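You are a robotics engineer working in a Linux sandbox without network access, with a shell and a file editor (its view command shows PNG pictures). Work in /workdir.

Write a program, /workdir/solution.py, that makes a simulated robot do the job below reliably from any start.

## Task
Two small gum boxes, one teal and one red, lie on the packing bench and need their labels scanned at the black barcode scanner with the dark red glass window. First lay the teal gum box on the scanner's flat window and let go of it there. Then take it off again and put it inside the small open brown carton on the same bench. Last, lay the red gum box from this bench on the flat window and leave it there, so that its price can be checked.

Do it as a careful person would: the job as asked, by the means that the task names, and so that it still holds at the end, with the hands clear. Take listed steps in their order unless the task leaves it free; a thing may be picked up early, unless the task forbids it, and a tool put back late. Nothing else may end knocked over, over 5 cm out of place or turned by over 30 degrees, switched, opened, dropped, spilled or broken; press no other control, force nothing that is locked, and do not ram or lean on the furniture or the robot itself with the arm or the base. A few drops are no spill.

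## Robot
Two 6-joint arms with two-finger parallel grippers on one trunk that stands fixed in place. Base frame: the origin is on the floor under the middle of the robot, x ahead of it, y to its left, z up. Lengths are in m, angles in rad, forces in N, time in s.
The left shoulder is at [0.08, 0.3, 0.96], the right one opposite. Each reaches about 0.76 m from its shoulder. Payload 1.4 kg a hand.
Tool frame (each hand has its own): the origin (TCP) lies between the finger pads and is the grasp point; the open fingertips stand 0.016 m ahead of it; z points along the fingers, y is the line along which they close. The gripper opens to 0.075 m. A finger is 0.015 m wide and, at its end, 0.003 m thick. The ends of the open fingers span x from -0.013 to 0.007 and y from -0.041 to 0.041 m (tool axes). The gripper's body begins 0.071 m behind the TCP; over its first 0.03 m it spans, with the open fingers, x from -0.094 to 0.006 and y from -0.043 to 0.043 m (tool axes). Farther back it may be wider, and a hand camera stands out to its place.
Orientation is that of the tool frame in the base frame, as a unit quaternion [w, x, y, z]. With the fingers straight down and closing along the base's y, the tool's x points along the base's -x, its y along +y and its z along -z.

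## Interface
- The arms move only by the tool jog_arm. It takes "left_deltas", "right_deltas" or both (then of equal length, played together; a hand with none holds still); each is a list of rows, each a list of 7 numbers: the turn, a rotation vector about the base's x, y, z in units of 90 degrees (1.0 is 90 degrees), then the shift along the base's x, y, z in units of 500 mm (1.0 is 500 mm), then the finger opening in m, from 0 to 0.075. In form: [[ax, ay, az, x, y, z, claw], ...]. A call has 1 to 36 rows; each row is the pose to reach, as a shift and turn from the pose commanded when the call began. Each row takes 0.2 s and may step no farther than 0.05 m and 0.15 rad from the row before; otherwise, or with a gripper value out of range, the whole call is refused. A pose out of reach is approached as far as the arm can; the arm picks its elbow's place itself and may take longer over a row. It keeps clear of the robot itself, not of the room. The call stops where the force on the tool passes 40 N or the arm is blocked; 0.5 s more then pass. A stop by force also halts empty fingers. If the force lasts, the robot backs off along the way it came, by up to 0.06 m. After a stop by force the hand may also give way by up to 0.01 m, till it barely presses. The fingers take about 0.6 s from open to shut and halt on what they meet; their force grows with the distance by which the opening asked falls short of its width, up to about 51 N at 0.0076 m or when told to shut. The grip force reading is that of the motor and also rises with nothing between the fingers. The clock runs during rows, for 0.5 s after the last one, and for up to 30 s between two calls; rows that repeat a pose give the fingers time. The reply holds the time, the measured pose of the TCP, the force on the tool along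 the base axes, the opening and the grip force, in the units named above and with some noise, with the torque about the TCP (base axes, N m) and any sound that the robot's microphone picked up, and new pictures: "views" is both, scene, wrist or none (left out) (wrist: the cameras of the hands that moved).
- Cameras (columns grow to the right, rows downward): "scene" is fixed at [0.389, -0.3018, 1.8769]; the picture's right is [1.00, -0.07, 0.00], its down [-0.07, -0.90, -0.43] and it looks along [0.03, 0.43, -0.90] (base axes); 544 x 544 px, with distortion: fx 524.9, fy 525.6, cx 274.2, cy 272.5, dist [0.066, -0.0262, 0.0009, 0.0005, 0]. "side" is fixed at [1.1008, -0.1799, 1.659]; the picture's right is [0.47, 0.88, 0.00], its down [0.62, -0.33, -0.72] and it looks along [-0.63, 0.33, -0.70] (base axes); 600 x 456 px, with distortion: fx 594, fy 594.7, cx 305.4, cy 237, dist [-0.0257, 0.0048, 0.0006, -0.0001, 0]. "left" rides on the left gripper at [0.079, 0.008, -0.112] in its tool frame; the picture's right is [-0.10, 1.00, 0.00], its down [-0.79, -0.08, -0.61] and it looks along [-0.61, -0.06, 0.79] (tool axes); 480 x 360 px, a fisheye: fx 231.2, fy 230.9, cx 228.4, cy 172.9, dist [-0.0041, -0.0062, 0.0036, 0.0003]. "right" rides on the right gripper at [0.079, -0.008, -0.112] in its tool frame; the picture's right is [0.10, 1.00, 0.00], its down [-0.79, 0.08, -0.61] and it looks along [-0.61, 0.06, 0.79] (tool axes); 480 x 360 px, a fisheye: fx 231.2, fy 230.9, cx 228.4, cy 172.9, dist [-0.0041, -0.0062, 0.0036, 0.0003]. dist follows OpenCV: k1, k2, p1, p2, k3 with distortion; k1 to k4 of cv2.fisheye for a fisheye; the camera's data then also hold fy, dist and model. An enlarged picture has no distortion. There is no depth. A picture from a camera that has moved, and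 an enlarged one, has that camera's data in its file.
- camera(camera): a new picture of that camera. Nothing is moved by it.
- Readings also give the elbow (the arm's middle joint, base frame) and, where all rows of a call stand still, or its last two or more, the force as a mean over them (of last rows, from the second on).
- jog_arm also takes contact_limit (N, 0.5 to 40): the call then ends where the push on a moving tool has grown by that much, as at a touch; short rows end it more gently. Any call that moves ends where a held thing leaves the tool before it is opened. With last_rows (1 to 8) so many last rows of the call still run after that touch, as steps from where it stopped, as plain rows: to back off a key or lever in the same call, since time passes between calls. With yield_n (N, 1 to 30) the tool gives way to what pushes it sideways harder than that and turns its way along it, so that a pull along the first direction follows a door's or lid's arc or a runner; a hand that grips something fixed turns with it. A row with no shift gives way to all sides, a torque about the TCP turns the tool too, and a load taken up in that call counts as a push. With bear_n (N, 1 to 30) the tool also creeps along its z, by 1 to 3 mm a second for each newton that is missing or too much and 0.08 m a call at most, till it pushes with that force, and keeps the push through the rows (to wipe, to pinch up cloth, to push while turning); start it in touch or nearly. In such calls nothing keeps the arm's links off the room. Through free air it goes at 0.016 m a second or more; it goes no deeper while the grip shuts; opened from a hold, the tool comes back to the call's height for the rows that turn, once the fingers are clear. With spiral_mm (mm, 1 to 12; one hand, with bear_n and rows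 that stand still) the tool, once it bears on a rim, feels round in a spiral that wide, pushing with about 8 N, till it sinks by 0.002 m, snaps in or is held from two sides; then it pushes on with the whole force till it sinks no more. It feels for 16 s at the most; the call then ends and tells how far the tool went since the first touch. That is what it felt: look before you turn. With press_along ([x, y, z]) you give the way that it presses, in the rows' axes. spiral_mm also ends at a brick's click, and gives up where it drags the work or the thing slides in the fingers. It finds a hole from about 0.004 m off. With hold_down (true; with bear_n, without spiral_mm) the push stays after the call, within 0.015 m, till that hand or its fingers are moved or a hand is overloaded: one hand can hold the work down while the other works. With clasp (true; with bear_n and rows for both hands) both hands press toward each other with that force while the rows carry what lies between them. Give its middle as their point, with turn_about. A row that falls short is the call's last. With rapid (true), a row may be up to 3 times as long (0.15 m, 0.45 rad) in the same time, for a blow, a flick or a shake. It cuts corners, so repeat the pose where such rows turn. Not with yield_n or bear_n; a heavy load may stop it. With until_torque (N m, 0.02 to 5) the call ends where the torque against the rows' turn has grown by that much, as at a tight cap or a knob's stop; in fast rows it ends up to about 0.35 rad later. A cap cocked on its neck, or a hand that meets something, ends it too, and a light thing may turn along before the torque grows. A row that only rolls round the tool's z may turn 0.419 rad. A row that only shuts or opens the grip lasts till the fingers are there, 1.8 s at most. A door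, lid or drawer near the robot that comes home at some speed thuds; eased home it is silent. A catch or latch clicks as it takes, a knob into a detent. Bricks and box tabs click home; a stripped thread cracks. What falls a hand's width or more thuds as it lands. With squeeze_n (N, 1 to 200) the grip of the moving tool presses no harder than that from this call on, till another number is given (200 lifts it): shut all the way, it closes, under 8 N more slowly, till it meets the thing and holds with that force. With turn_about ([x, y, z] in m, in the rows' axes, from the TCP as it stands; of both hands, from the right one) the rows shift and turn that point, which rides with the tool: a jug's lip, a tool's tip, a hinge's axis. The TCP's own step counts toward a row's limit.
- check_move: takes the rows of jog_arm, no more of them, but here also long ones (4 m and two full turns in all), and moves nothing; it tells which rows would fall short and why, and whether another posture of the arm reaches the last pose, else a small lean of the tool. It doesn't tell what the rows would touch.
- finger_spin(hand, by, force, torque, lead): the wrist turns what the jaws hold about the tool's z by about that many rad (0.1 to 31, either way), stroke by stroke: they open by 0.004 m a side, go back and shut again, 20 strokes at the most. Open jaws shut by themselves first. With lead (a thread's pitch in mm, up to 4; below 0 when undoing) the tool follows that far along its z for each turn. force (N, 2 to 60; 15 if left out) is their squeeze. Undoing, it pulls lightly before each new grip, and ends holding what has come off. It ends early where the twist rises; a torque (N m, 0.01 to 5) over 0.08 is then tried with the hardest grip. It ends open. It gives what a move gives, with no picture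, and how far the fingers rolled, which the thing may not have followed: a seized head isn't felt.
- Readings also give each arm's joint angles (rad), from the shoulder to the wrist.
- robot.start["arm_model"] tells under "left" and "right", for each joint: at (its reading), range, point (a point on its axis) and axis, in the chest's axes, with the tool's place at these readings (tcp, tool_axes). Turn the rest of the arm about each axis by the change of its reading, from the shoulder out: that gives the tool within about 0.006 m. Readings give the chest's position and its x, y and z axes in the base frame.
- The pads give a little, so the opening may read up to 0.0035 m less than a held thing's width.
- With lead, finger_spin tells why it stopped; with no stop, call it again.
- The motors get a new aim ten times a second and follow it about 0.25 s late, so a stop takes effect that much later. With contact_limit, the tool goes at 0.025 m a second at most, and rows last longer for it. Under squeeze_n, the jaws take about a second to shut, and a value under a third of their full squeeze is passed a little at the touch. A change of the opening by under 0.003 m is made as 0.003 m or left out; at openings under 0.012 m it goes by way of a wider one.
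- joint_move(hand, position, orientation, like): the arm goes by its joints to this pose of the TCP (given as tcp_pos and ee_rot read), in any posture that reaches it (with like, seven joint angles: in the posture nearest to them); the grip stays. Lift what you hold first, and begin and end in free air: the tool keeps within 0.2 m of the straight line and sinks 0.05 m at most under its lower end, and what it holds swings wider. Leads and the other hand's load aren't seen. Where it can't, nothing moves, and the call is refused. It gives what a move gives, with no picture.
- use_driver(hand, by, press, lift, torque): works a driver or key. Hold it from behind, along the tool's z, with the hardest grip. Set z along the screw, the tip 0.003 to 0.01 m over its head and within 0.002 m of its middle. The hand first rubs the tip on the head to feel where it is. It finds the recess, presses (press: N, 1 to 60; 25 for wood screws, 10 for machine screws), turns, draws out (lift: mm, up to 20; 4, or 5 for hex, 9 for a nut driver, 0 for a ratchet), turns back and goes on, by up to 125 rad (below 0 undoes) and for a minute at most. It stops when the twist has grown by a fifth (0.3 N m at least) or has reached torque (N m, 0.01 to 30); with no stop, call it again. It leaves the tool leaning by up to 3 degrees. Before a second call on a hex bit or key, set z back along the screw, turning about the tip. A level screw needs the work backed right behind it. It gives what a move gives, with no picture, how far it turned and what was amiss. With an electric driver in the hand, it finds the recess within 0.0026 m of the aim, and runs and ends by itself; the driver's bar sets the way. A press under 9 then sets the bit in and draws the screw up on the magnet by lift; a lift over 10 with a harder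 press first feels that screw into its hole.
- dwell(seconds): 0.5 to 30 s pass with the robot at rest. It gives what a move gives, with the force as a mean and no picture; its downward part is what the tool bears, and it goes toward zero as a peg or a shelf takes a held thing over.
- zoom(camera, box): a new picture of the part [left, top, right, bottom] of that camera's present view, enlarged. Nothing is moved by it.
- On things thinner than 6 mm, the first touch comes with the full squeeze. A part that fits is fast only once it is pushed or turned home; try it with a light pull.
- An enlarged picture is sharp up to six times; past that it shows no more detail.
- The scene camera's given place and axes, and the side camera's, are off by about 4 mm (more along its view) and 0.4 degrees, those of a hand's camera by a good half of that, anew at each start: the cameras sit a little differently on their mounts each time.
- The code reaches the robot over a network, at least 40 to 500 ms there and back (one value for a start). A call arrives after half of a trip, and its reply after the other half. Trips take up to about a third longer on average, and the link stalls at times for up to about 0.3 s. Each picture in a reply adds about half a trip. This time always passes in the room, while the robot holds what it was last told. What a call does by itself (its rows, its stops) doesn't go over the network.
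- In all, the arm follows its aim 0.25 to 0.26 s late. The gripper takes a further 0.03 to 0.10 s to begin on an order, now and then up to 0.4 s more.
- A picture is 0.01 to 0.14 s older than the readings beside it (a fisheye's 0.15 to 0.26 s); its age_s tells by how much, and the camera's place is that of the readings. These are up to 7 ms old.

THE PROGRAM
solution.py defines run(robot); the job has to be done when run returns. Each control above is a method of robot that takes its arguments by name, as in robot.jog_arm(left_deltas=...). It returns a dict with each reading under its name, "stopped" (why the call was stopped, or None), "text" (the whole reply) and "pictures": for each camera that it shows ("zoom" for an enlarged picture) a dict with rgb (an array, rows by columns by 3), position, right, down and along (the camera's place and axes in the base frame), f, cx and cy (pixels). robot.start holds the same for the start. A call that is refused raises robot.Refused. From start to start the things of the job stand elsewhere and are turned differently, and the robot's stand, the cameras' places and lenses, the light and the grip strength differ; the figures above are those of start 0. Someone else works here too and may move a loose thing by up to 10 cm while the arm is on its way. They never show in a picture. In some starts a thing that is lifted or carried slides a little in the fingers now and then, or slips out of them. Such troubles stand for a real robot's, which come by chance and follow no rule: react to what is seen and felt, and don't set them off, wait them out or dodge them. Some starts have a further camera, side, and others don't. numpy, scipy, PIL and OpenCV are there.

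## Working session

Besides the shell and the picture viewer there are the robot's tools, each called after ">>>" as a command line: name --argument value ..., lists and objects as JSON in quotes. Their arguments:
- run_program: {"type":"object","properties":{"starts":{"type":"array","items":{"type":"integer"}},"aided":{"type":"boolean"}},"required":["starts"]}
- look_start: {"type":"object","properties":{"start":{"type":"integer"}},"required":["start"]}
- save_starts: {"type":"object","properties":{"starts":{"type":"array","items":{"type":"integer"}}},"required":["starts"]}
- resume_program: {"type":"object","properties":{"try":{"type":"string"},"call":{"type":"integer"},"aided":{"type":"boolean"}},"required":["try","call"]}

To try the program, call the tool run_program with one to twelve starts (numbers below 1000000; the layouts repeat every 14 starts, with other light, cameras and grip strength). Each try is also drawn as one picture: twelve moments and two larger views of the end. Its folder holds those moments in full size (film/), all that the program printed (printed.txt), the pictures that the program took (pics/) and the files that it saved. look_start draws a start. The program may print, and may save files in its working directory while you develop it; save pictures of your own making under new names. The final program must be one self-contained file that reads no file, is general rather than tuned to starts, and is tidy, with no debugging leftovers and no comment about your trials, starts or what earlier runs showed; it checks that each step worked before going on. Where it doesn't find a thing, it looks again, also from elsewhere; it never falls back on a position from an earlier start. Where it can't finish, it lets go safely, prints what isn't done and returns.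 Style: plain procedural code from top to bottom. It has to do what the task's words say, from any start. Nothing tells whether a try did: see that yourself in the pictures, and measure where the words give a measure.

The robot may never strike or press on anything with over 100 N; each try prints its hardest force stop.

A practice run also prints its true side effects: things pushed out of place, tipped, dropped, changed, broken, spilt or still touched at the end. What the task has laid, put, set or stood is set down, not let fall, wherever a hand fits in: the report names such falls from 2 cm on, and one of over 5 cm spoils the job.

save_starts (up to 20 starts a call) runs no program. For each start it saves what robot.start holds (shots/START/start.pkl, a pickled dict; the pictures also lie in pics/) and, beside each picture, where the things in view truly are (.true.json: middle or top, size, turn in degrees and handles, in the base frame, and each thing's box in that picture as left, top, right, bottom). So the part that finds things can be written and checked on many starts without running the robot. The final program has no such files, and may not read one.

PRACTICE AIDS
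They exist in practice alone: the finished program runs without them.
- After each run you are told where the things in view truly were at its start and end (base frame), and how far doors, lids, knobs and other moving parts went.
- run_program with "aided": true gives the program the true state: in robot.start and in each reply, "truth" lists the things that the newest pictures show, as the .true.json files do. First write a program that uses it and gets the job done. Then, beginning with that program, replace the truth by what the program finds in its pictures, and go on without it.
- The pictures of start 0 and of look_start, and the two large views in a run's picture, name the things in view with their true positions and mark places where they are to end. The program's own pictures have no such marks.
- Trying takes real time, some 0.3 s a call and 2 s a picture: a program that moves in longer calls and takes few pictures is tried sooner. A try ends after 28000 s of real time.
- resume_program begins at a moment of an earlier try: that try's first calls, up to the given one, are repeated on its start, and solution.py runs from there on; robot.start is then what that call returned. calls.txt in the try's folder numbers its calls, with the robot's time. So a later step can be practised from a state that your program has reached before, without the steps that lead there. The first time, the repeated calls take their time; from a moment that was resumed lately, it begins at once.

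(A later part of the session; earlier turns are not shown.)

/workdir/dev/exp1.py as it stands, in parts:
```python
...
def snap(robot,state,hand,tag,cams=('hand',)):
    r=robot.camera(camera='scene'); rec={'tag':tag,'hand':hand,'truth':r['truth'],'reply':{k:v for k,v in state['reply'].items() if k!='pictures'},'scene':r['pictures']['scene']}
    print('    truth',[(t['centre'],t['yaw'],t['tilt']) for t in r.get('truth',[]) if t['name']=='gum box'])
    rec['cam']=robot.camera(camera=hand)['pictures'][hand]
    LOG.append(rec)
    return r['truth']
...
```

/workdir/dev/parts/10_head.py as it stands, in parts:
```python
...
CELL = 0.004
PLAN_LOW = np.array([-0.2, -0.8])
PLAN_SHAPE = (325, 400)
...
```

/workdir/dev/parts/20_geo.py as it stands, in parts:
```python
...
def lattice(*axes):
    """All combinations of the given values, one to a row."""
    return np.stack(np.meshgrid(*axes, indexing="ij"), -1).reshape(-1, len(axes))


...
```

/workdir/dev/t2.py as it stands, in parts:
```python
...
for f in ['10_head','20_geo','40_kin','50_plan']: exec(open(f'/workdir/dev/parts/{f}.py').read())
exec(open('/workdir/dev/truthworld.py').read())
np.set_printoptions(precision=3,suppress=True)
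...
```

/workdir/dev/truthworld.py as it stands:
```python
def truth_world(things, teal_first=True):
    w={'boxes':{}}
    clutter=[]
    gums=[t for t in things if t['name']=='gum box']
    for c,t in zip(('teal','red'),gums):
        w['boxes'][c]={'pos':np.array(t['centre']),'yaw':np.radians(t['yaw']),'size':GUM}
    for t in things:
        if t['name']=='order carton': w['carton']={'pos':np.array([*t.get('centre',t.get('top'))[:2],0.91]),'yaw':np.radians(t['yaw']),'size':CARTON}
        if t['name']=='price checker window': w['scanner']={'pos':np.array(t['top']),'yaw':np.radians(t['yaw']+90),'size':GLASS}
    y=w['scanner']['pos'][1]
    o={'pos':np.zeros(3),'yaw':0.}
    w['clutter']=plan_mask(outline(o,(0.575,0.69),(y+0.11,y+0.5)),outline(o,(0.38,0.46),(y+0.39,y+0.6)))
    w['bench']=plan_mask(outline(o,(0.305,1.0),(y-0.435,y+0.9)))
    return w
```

```bash
cd /workdir; grep -v "^    truth" runs/004_start3/printed.txt | grep -v "^teal\|^red" | sed 's/stop None//; s/ \+/ /g' | python3 -c "
import sys,re
for l in sys.stdin: print(re.sub(r'(\d\.\d)\d\d\d(?=[ \]])',lambda m:m.group(1) if m.start()>l.find('err') else m.group(0),l.strip()))" | head -42
```

```text
park t=4.3 aim [0.26 0.46 1.04] err [ 2.4 1.7 -0.9] rot [ 0. -0. -0.2] F [0.9, 0.9, 0.3] w 0.075 0.0 [([0.338, 0.059, 0.875], 65.0, 0), ([0.487, 0.186, 0.875], -62.0, 0)]
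park t=8.6 aim [ 0.26 -0.46 1.04] err [ 1.8 -0.9 -2. ] rot [-0.1 0.1 -0.2] F [2.9, -1.2, 0.8] w 0.075 0.1 [([0.338, 0.059, 0.875], 65.0, 0), ([0.487, 0.186, 0.875], -62.0, 0)]
hover t=19.8 aim [0.3481 0.0808 0.931 ] err [1.9 2.0 2. ] rot [ 0.5 -0.6 0.7] F [-0.4, 0.6, 0.8] w 0.075 0.0 [([0.4, 0.108, 0.875], 64.0, 0), ([0.487, 0.186, 0.875], -62.0, 0)]
down t=22.1 aim [0.3481 0.0808 0.881 ] err [ 4.2 -5.1 18.3 ] rot [-2.4 -1.7 -0. ] F [0.2, 0.2, 7.5] w 0.0 0.3 [([0.4, 0.108, 0.875], 64.0, 0), ([0.487, 0.186, 0.875], -62.0, 0)]
shut t=28.5 aim [0.3481 0.0808 0.881 ] err [ 7.0 -7.9 14.5 ] rot [-3.4 -2.3 -0.4] F [-0.7, -0.8, 4.2] w 0.0 42.0 [([0.394, 0.112, 0.875], 58.0, 0), ([0.487, 0.186, 0.875], -62.0, 0)]
lift t=30.4 aim [0.3481 0.0808 0.931 ] err [-2.1 -0.1 -5.6 ] rot [-0.5 0.9 -0.3] F [0.8, -0.9, -2.3] w 0.0 41.0 [([0.392, 0.113, 0.875], 56.0, 0), ([0.487, 0.186, 0.875], -62.0, 0)]
over t=36.9 aim [0.7409 0.3146 0.971 ] err [-0.7 -2.8 9. ] rot [ 0.1 -0.7 -0.6] F [-5.9, -1.1, -0.1] w 0.0 41.5 [([0.392, 0.113, 0.875], 56.0, 0), ([0.487, 0.186, 0.875], -62.0, 0)]
put0.012 t=39.1 aim [0.7409 0.3146 0.933 ] err [ 0.7 -2.0 8.5 ] rot [ 0.1 -0.9 -0.5] F [1.0, 0.1, 0.9] w 0.0 41.4 [([0.392, 0.113, 0.875], 56.0, 0), ([0.487, 0.186, 0.875], -62.0, 0)]
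put0.006 t=40.7 aim [0.7409 0.3146 0.927 ] err [-0.1 -1.9 5.9 ] rot [ 0.1 -0.4 -0.4] F [2.3, -0.1, 0.7] w 0.0 41.7 [([0.392, 0.113, 0.875], 56.0, 0), ([0.487, 0.186, 0.875], -62.0, 0)]
put0.0 t=42.2 aim [0.7409 0.3146 0.921 ] err [ 0.1 -1.7 7.1 ] rot [ 0.1 -0.4 -0.4] F [2.1, 0.7, 3.6] w 0.0 41.3 [([0.392, 0.113, 0.875], 56.0, 0), ([0.487, 0.186, 0.875], -62.0, 0)]
put-0.005 t=43.8 aim [0.7409 0.3146 0.916 ] err [ 1.1 -1.9 7.4 ] rot [ 0.1 -0.6 -0.5] F [2.9, -0.2, 2.0] w 0.0 41.3 [([0.392, 0.113, 0.875], 56.0, 0), ([0.487, 0.186, 0.875], -62.0, 0)]
open t=46.0 aim [0.7409 0.3146 0.916 ] err [ 1.4 -1.5 7.1 ] rot [ 0.1 -1. -0.4] F [-7.0, -0.2, 0.0] w 0.056 0.1 [([0.392, 0.113, 0.875], 56.0, 0), ([0.487, 0.186, 0.875], -62.0, 0)]
away t=48.3 aim [0.7409 0.3146 0.971 ] err [ -1.4 -0.8 -13.7 ] rot [ 0. 1.4 -0.2] F [1.2, -0.4, -0.6] w 0.056 0.1 [([0.392, 0.113, 0.875], 56.0, 0), ([0.487, 0.186, 0.875], -62.0, 0)]
park t=52.7 aim [0.26 0.46 1.04] err [ 3.8 0.7 -1.3] rot [ 0.1 -0.1 -0.1] F [-0.4, -0.8, 0.5] w 0.075 0.0 [([0.392, 0.113, 0.875], 56.0, 0), ([0.487, 0.186, 0.875], -62.0, 0)]
hover t=62.9 aim [0.3786 0.0931 0.931 ] err [ 0.1 -0.0 5. ] rot [ 0.6 -0.3 -0.2] F [-8.1, -9.5, -3.5] w 0.075 0.0 [([0.392, 0.113, 0.875], 56.0, 0), ([0.487, 0.186, 0.875], -62.0, 0)]
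down t=65.3 aim [0.3786 0.0931 0.881 ] err [-0.5 -0.0 5.6 ] rot [ 0.7 -0.3 -0.1] F [-5.7, -7.6, -0.5] w 0.075 0.1 [([0.392, 0.113, 0.875], 56.0, 0), ([0.487, 0.186, 0.875], -62.0, 0)]
shut t=69.6 aim [0.3786 0.0931 0.881 ] err [0.4 0.4 2.6 ] rot [ 0.2 -0.2 -0.1] F [-1.3, -1.1, 0.6] w 0.0 12.6 [([0.397, 0.111, 0.875], 54.0, 1), ([0.487, 0.186, 0.875], -62.0, 0)]
lift t=71.5 aim [0.3786 0.0931 0.931 ] err [-1.2 -3.2 -9.9 ] rot [-1.2 1. -0.3] F [4.5, 4.6, -0.2] w 0.0 12.7 [([0.394, 0.108, 0.914], 54.0, 4), ([0.487, 0.186, 0.875], -62.0, 0)]
over t=75.2 aim [ 0.5187 -0.0803 1.009 ] err [-2.3 -1.2 5.5 ] rot [ 0. -0.4 0.2] F [1.4, 1.4, 2.8] w 0.0 12.7 [([0.542, -0.073, 1.017], 21.0, 16), ([0.487, 0.186, 0.875], -62.0, 0)]
put0.012 t=78.6 aim [ 0.5187 -0.0803 0.896 ] err [-2.2 0.0 2.4 ] rot [ 0.1 -0. 0.1] F [-3.2, -0.8, -1.2] w 0.0 12.3 [([0.544, -0.073, 0.894], 21.0, 1), ([0.487, 0.186, 0.875], -62.0, 0)]
put0.006 t=80.2 aim [ 0.5187 -0.0803 0.89 ] err [-0.4 0.3 5.7 ] rot [ 0.2 -0.3 0.1] F [0.3, 0.4, 0.9] w 0.0 12.2 [([0.545, -0.072, 0.891], 21.0, 2), ([0.487, 0.186, 0.875], -62.0, 0)]
put0.0 t=81.8 aim [ 0.5187 -0.0803 0.884 ] err [-0.9 0.4 2.3 ] rot [ 0.1 -0. 0.1] F [1.4, 1.6, 0.8] w 0.0 12.6 [([0.545, -0.072, 0.882], 21.0, 1), ([0.487, 0.186, 0.875], -62.0, 0)]
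put-0.005 t=83.3 aim [ 0.5187 -0.0803 0.879 ] err [-0.9 0.5 5. ] rot [ 0.1 -0. 0.1] F [6.7, 4.4, 3.6] w 0.0 12.4 [([0.545, -0.072, 0.879], 21.0, 1), ([0.487, 0.186, 0.875], -62.0, 0)]
open t=85.3 aim [ 0.5187 -0.0803 0.879 ] err [-0.6 1.6 4.8 ] rot [ 0.5 -0.2 0.2] F [6.4, 3.3, 4.2] w 0.0 0.1 [([0.547, -0.075, 0.879], 22.0, 0), ([0.487, 0.186, 0.875], -62.0, 0)]
away t=88.9 aim [ 0.5187 -0.0803 1.009 ] err [-0.5 0.1 -9.9 ] rot [-0.5 1.3 -0.1] F [0.8, 1.0, -1.8] w 0.0 0.0 [([0.547, -0.075, 0.879], 22.0, 0), ([0.487, 0.186, 0.875], -62.0, 0)]
park t=93.1 aim [ 0.26 -0.46 1.04] err [ 2.6 -1.5 -1.7] rot [-0.1 0. 0. ] F [2.5, -2.6, 2.9] w 0.075 0.0 [([0.547, -0.075, 0.879], 22.0, 0), ([0.487, 0.186, 0.875], -62.0, 0)]
hover t=103.3 aim [0.4757 0.2072 0.931 ] err [2.2 2.5 4.6 ] rot [ 0.2 -0.6 0.6] F [0.3, 0.4, 1.8] w 0.075 0.0 [([0.547, -0.075, 0.879], 22.0, 0), ([0.487, 0.186, 0.875], -62.0, 0)]
down t=105.7 aim [0.4757 0.2072 0.881 ] err [1.6 2.5 4.1 ] rot [ 0.1 -0.4 0.5] F [-4.5, -0.1, 1.8] w 0.075 0.1 [([0.547, -0.075, 0.879], 22.0, 0), ([0.487, 0.186, 0.875], -62.0, 0)]
shut t=109.7 aim [0.4757 0.2072 0.881 ] err [1.3 2.0 4.1 ] rot [ 0.1 -0.4 0.4] F [-1.5, -0.4, 0.8] w 0.0 12.5 [([0.547, -0.075, 0.879], 22.0, 0), ([0.489, 0.187, 0.875], -63.0, 0)]
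lift t=111.5 aim [0.4757 0.2072 0.931 ] err [ -1.9 2.0 -10.2 ] rot [0.2 1.7 0.3] F [0.3, 0.5, -3.4] w 0.0 12.8 [([0.547, -0.075, 0.879], 22.0, 0), ([0.485, 0.187, 0.91], -63.0, 2)]
over t=115.9 aim [0.7409 0.3146 0.971 ] err [-3.1 -1.4 2.3 ] rot [ 0.3 0.4 -0.4] F [-5.1, -0.3, -1.0] w 0.0 12.6 [([0.547, -0.075, 0.879], 22.0, 0), ([0.766, 0.309, 0.966], -2.0, 14)]
put0.012 t=118.0 aim [0.7409 0.3146 0.933 ] err [-2.0 -0.8 0.2 ] rot [ 0.1 0.3 -0.4] F [-9.1, -0.6, -0.9] w 0.0 12.5 [([0.547, -0.075, 0.879], 22.0, 0), ([0.766, 0.31, 0.924], -2.0, 10)]
put0.006 t=119.6 aim [0.7409 0.3146 0.927 ] err [-0.3 -0.8 5.2 ] rot [ 0.1 0.1 -0.5] F [2.0, -0.2, 2.0] w 0.0 12.4 [([0.547, -0.075, 0.879], 22.0, 0), ([0.768, 0.31, 0.922], -2.0, 9)]
put0.0 t=121.2 aim [0.7409 0.3146 0.921 ] err [ 2.9 -0.3 9.2 ] rot [ 0.2 -1. -0.3] F [5.5, 0.1, 3.4] w 0.0 10.8 [([0.547, -0.075, 0.879], 22.0, 0), ([0.771, 0.31, 0.92], 0.0, 7)]
put-0.005 t=122.7 aim [0.7409 0.3146 0.916 ] err [ 4.5 -0.1 13.3 ] rot [ 0.3 -1.8 -0.2] F [7.3, -0.2, 3.2] w 0.0 10.4 [([0.547, -0.075, 0.879], 22.0, 0), ([0.773, 0.311, 0.919], 1.0, 5)]
open t=125.5 aim [0.7409 0.3146 0.916 ] err [ 4.4 -1.0 14. ] rot [ 0.2 -1.8 -0.4] F [-0.3, 0.1, -0.4] w 0.0 0.0 [([0.547, -0.075, 0.879], 22.0, 0), ([0.774, 0.311, 0.915], 1.0, 0)]
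away t=127.9 aim [0.7409 0.3146 0.971 ] err [ 0.7 0.0 -12.3 ] rot [-0. 1.2 -0.4] F [-0.3, -1.0, -1.4] w 0.0 0.1 [([0.547, -0.075, 0.879], 22.0, 0), ([0.774, 0.311, 0.915], 1.0, 0)]
park t=132.2 aim [0.26 0.46 1.04] err [ 4.3 1.4 -1. ] rot [-0.1 0.1 -0.2] F [-0.1, -0.2, -0.5] w 0.075 0.1 [([0.547, -0.075, 0.879], 22.0, 0), ([0.774, 0.311, 0.915], 1.0, 0)]
```

View /workdir/runs/004_start3/film.png

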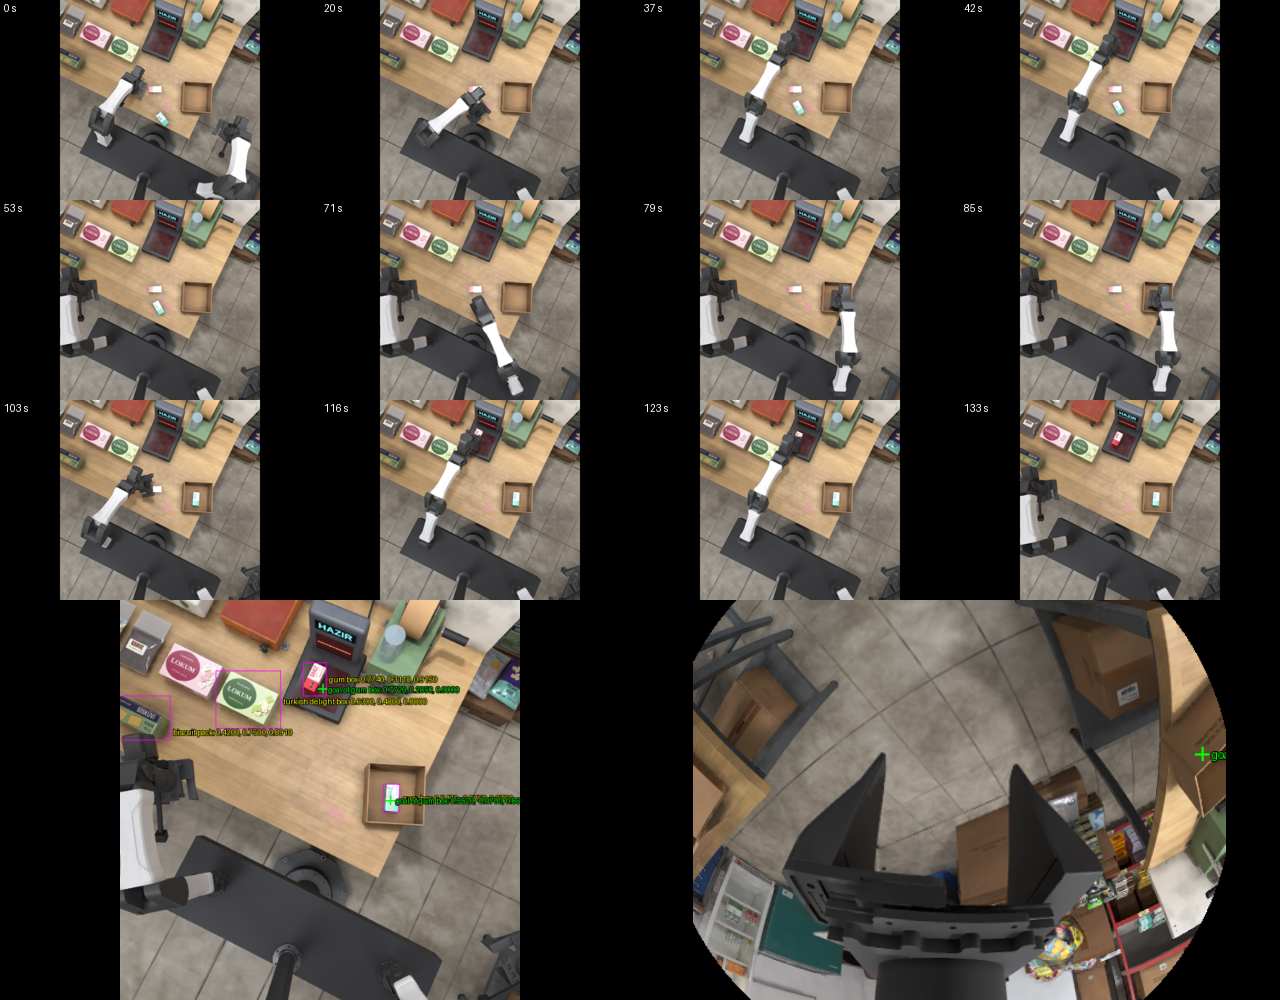

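```bash
cd /workdir; python3 -c "
import pickle,cv2,numpy as np
L=pickle.load(open('runs/004_start3/log.pkl','rb'))
print([(i,l['tag']) for i,l in enumerate(L)])
sel=[1,12,14,15,19,21,23,24,25,26,30,32]
ims=[]
for i in sel:
    im=L[i]['cam']['rgb'].copy();cv2.putText(im,f\"{i} {L[i]['tag']}\",(5,20),0,0.7,(255,255,0),2);ims.append(im)
cv2.imwrite('pics/a.png',np.vstack([np.hstack(ims[k:k+4]) for k in (0,4,8)])[...,::-1])"
```

```text
[(0, 'parked'), (1, 'hover'), (2, 'down'), (3, 'lift'), (4, 'over'), (5, 'put0.012'), (6, 'put0.006'), (7, 'put0.0'), (8, 'put-0.005'), (9, 'open'), (10, 'away'), (11, 'parked'), (12, 'hover'), (13, 'down'), (14, 'lift'), (15, 'over'), (16, 'put0.012'), (17, 'put0.006'), (18, 'put0.0'), (19, 'put-0.005'), (20, 'open'), (21, 'away'), (22, 'parked'), (23, 'hover'), (24, 'down'), (25, 'lift'), (26, 'over'), (27, 'put0.012'), (28, 'put0.006'), (29, 'put0.0'), (30, 'put-0.005'), (31, 'open'), (32, 'away'), (33, 'parked')]
```

View /workdir/pics/a.png

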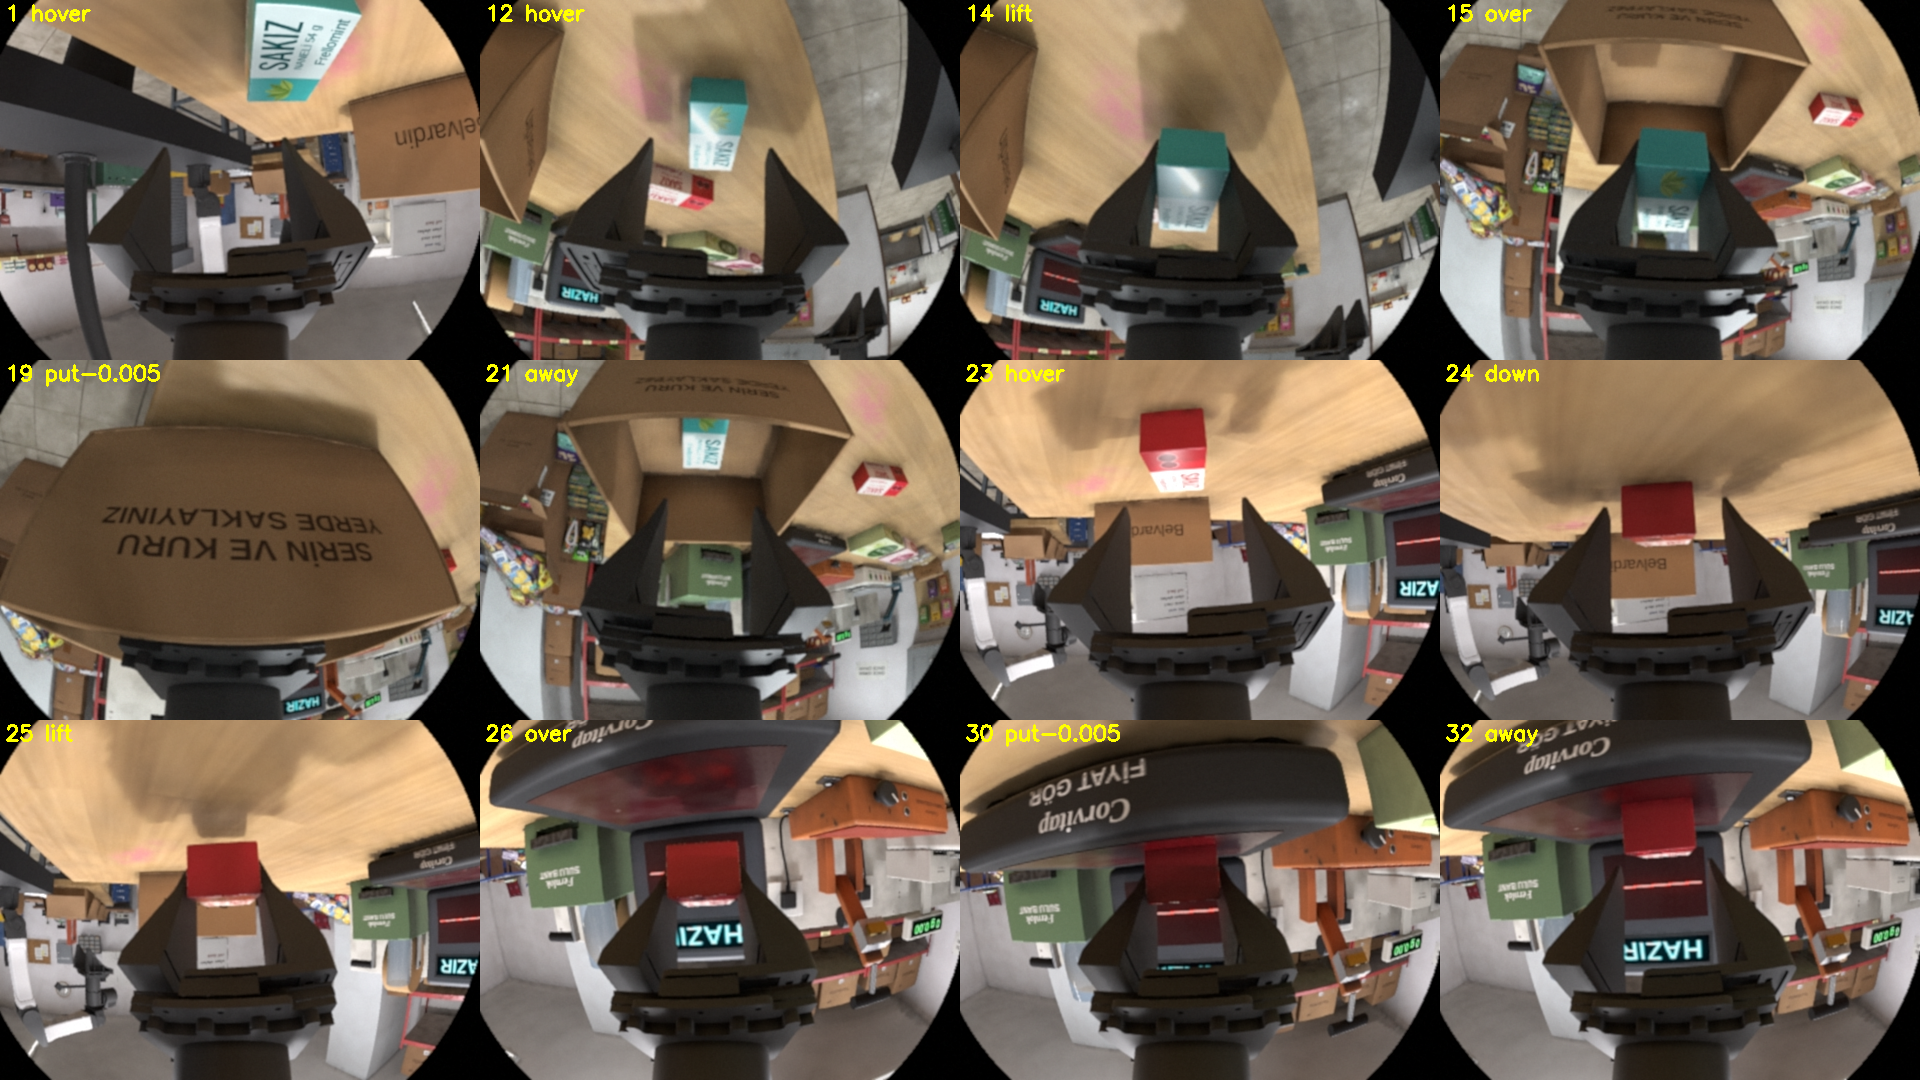

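>>> save_starts --starts '[20,21,22,23,24,25,26,27,28,29,30,31,32,33,34,35,36,37,38,39]'

```text
shots/20: start.pkl, pics/000_scene.true.json, pics/000_right.true.json, pics/000_left.true.json, pics/000_side.true.json
shots/21: start.pkl, pics/000_scene.true.json, pics/000_right.true.json, pics/000_left.true.json, pics/000_side.true.json
shots/22: start.pkl, pics/000_scene.true.json, pics/000_right.true.json, pics/000_left.true.json, pics/000_side.true.json
shots/23: start.pkl, pics/000_scene.true.json, pics/000_right.true.json, pics/000_left.true.json, pics/000_side.true.json
shots/24: start.pkl, pics/000_scene.true.json, pics/000_right.true.json, pics/000_left.true.json, pics/000_side.true.json
shots/25: start.pkl, pics/000_scene.true.json, pics/000_right.true.json, pics/000_left.true.json, pics/000_side.true.json
shots/26: start.pkl, pics/000_scene.true.json, pics/000_right.true.json, pics/000_left.true.json, pics/000_side.true.json
shots/27: start.pkl, pics/000_scene.true.json, pics/000_right.true.json, pics/000_left.true.json, pics/000_side.true.json
shots/28: start.pkl, pics/000_scene.true.json, pics/000_right.true.json, pics/000_left.true.json, pics/000_side.true.json
shots/29: start.pkl, pics/000_scene.true.json, pics/000_right.true.json, pics/000_left.true.json, pics/000_side.true.json
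shots/30: start.pkl, pics/000_scene.true.json, pics/000_right.true.json, pics/000_left.true.json, pics/000_side.true.json
shots/31: start.pkl, pics/000_scene.true.json, pics/000_right.true.json, pics/000_left.true.json, pics/000_side.true.json
shots/32: start.pkl, pics/000_scene.true.json, pics/000_right.true.json, pics/000_left.true.json, pics/000_side.true.json
shots/33: start.pkl, pics/000_scene.true.json, pics/000_right.true.json, pics/000_left.true.json, pics/000_side.true.json
shots/34: start.pkl, pics/000_scene.true.json, pics/000_right.true.json, pics/000_left.true.json, pics/000_side.true.json
shots/35: start.pkl, pics/000_scene.true.json, pics/000_right.true.json, pics/000_left.true.json, pics/000_side.true.json
shots/36: start.pkl, pics/000_scene.true.json, pics/000_right.true.json, pics/000_left.true.json, pics/000_side.true.json
shots/37: start.pkl, pics/000_scene.true.json, pics/000_right.true.json, pics/000_left.true.json, pics/000_side.true.json
shots/38: start.pkl, pics/000_scene.true.json, pics/000_right.true.json, pics/000_left.true.json, pics/000_side.true.json
shots/39: start.pkl, pics/000_scene.true.json, pics/000_right.true.json, pics/000_left.true.json, pics/000_side.true.json
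```

>>> save_starts --starts '[40,41,42,43,44,45,46,47,48,49,50,51,52,53,54,55,56,57,58,59]'

```text
shots/40: start.pkl, pics/000_scene.true.json, pics/000_right.true.json, pics/000_left.true.json, pics/000_side.true.json
shots/41: start.pkl, pics/000_scene.true.json, pics/000_right.true.json, pics/000_left.true.json, pics/000_side.true.json
shots/42: start.pkl, pics/000_scene.true.json, pics/000_right.true.json, pics/000_left.true.json, pics/000_side.true.json
shots/43: start.pkl, pics/000_scene.true.json, pics/000_right.true.json, pics/000_left.true.json, pics/000_side.true.json
shots/44: start.pkl, pics/000_scene.true.json, pics/000_right.true.json, pics/000_left.true.json, pics/000_side.true.json
shots/45: start.pkl, pics/000_scene.true.json, pics/000_right.true.json, pics/000_left.true.json, pics/000_side.true.json
shots/46: start.pkl, pics/000_scene.true.json, pics/000_right.true.json, pics/000_left.true.json, pics/000_side.true.json
shots/47: start.pkl, pics/000_scene.true.json, pics/000_right.true.json, pics/000_left.true.json, pics/000_side.true.json
shots/48: start.pkl, pics/000_scene.true.json, pics/000_right.true.json, pics/000_left.true.json, pics/000_side.true.json
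shots/49: start.pkl, pics/000_scene.true.json, pics/000_right.true.json, pics/000_left.true.json, pics/000_side.true.json
shots/50: start.pkl, pics/000_scene.true.json, pics/000_right.true.json, pics/000_left.true.json, pics/000_side.true.json
shots/51: start.pkl, pics/000_scene.true.json, pics/000_right.true.json, pics/000_left.true.json, pics/000_side.true.json
shots/52: start.pkl, pics/000_scene.true.json, pics/000_right.true.json, pics/000_left.true.json, pics/000_side.true.json
shots/53: start.pkl, pics/000_scene.true.json, pics/000_right.true.json, pics/000_left.true.json, pics/000_side.true.json
shots/54: start.pkl, pics/000_scene.true.json, pics/000_right.true.json, pics/000_left.true.json, pics/000_side.true.json
shots/55: start.pkl, pics/000_scene.true.json, pics/000_right.true.json, pics/000_left.true.json, pics/000_side.true.json
shots/56: start.pkl, pics/000_scene.true.json, pics/000_right.true.json, pics/000_left.true.json, pics/000_side.true.json
shots/57: start.pkl, pics/000_scene.true.json, pics/000_right.true.json, pics/000_left.true.json, pics/000_side.true.json
shots/58: start.pkl, pics/000_scene.true.json, pics/000_right.true.json, pics/000_left.true.json, pics/000_side.true.json
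shots/59: start.pkl, pics/000_scene.true.json, pics/000_right.true.json, pics/000_left.true.json, pics/000_side.true.json
```

>>> save_starts --starts '[60,61,62,63,64,65,66,67,68,69,70,71,72,73,74,75,76,77,78,79]'

```text
shots/60: start.pkl, pics/000_scene.true.json, pics/000_right.true.json, pics/000_left.true.json, pics/000_side.true.json
shots/61: start.pkl, pics/000_scene.true.json, pics/000_right.true.json, pics/000_left.true.json, pics/000_side.true.json
shots/62: start.pkl, pics/000_scene.true.json, pics/000_right.true.json, pics/000_left.true.json, pics/000_side.true.json
shots/63: start.pkl, pics/000_scene.true.json, pics/000_right.true.json, pics/000_left.true.json, pics/000_side.true.json
shots/64: start.pkl, pics/000_scene.true.json, pics/000_right.true.json, pics/000_left.true.json, pics/000_side.true.json
shots/65: start.pkl, pics/000_scene.true.json, pics/000_right.true.json, pics/000_left.true.json, pics/000_side.true.json
shots/66: start.pkl, pics/000_scene.true.json, pics/000_right.true.json, pics/000_left.true.json, pics/000_side.true.json
shots/67: start.pkl, pics/000_scene.true.json, pics/000_right.true.json, pics/000_left.true.json, pics/000_side.true.json
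shots/68: start.pkl, pics/000_scene.true.json, pics/000_right.true.json, pics/000_left.true.json, pics/000_side.true.json
shots/69: start.pkl, pics/000_scene.true.json, pics/000_right.true.json, pics/000_left.true.json, pics/000_side.true.json
shots/70: start.pkl, pics/000_scene.true.json, pics/000_right.true.json, pics/000_left.true.json, pics/000_side.true.json
shots/71: start.pkl, pics/000_scene.true.json, pics/000_right.true.json, pics/000_left.true.json, pics/000_side.true.json
shots/72: start.pkl, pics/000_scene.true.json, pics/000_right.true.json, pics/000_left.true.json, pics/000_side.true.json
shots/73: start.pkl, pics/000_scene.true.json, pics/000_right.true.json, pics/000_left.true.json, pics/000_side.true.json
shots/74: start.pkl, pics/000_scene.true.json, pics/000_right.true.json, pics/000_left.true.json, pics/000_side.true.json
shots/75: start.pkl, pics/000_scene.true.json, pics/000_right.true.json, pics/000_left.true.json, pics/000_side.true.json
shots/76: start.pkl, pics/000_scene.true.json, pics/000_right.true.json, pics/000_left.true.json, pics/000_side.true.json
shots/77: start.pkl, pics/000_scene.true.json, pics/000_right.true.json, pics/000_left.true.json, pics/000_side.true.json
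shots/78: start.pkl, pics/000_scene.true.json, pics/000_right.true.json, pics/000_left.true.json, pics/000_side.true.json
shots/79: start.pkl, pics/000_scene.true.json, pics/000_right.true.json, pics/000_left.true.json, pics/000_side.true.json
```

```bash
cd /workdir
cat > dev/parts/30_cam.py <<'E'

# ---------------------------------------------------------------- pictures

def project(picture, points):
    """Pixels (column, row) of points in the base frame."""
    out = points - picture["position"]
    x, y, z = out @ picture["right"], out @ picture["down"], out @ picture["along"]
    k = picture.get("dist", np.zeros(5))
    if picture.get("model") == "fisheye":
        radius = np.hypot(x, y) + 1e-9
        angle = np.arctan2(radius, z)
        scale = angle * np.polyval([*k[::-1], 1], angle ** 2) / radius
        u, v = x * scale, y * scale
    else:
        x, y = np.clip(np.array([x, y]) / np.maximum(z, 1e-3), -1.2, 1.2)
        square = x * x + y * y
        scale = np.polyval([k[4], k[1], k[0], 1], square)
        u = x * scale + 2 * k[2] * x * y + k[3] * (square + 2 * x * x)
        v = y * scale + 2 * k[3] * x * y + k[2] * (square + 2 * y * y)
    return np.stack([picture["f"] * u + picture["cx"], picture.get("fy", picture["f"]) * v + picture["cy"]], -1)


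def tones(picture):
    """Each pixel as log brightness, redness and blueness."""
    red, green, blue = np.moveaxis(np.log(picture["rgb"].astype(np.float32) + 20), -1, 0)
    return np.stack([(red + green + blue) / 3, red - green, blue - green], -1)


def sample(image, pixels):
    """The image's values at a table of pixels."""
    pixels = pixels.astype(np.float32)
    return cv2.remap(image, pixels[..., 0], pixels[..., 1], cv2.INTER_LINEAR, borderMode=cv2.BORDER_REPLICATE)


def in_view(picture, pixels):
    rows, columns = picture["rgb"].shape[:2]
    return (pixels >= 0).all(-1) & (pixels <= (columns - 1, rows - 1)).all(-1)


def along_sight(picture, points, z):
    """Where the camera's lines of sight through points meet the height z."""
    out = points - picture["position"]
    return picture["position"] + out * (z - picture["position"][2]) / out[..., 2:]


def plan_points(z):
    index = lattice(np.arange(PLAN_SHAPE[0]), np.arange(PLAN_SHAPE[1]))
    return np.column_stack([PLAN_LOW + CELL * index, np.full(len(index), z)]).reshape(*PLAN_SHAPE, 3)

E
cat > dev/lib.py <<'E'
import glob,pickle,json,time,os,sys
for f in sorted(glob.glob('/workdir/dev/parts/*.py')): exec(compile(open(f).read(),f,'exec'))
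exec(open('/workdir/dev/truthworld.py').read())
np.set_printoptions(precision=3,suppress=True,linewidth=200)
def load(i):
    d=pickle.load(open(f'/workdir/shots/{i}/start.pkl','rb'))
    seen={}
    for c in d['pictures']:
        for t in json.load(open(f'/workdir/shots/{i}/pics/000_{c}.true.json'))['things']:
            seen[(t['name'],tuple(t.get('centre',t.get('top',[0]))))]=t
    T=list(seen.values())
    g=sorted([t for t in T if t['name']=='gum box'],key=lambda t:t['centre'][0])
    return d,truth_world(g+[t for t in T if t['name']!='gum box'])
def montage(ims,n,path='/workdir/pics/a.png'):
    H=max(i.shape[0] for i in ims);W=max(i.shape[1] for i in ims)
    m=np.zeros((H*((len(ims)+n-1)//n),W*n,3),np.uint8)
    for k,i in enumerate(ims): m[k//n*H:k//n*H+i.shape[0],k%n*W:k%n*W+i.shape[1]]=i
    cv2.imwrite(path,m[...,::-1])
def label(im,s):
    im=np.ascontiguousarray(im);cv2.putText(im,str(s),(3,14),0,0.5,(0,0,0),3);cv2.putText(im,str(s),(3,14),0,0.5,(255,255,0),1);return im
E
cat > dev/t3.py <<'E'
exec(open('/workdir/dev/lib.py').read())
ims=[]
for i in range(20,80):
    d,w=load(i);p=d['pictures']['scene']
    if len(d['pictures'])<4: print(i,'no side')
    pts=plan_points(0.86)[110:290,100:330]
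    ims.append(label(sample(p['rgb'],project(p,pts))[::-1,::-1],i))
montage(ims,8)
E
python3 dev/t3.py
```

```text
(no output)
```

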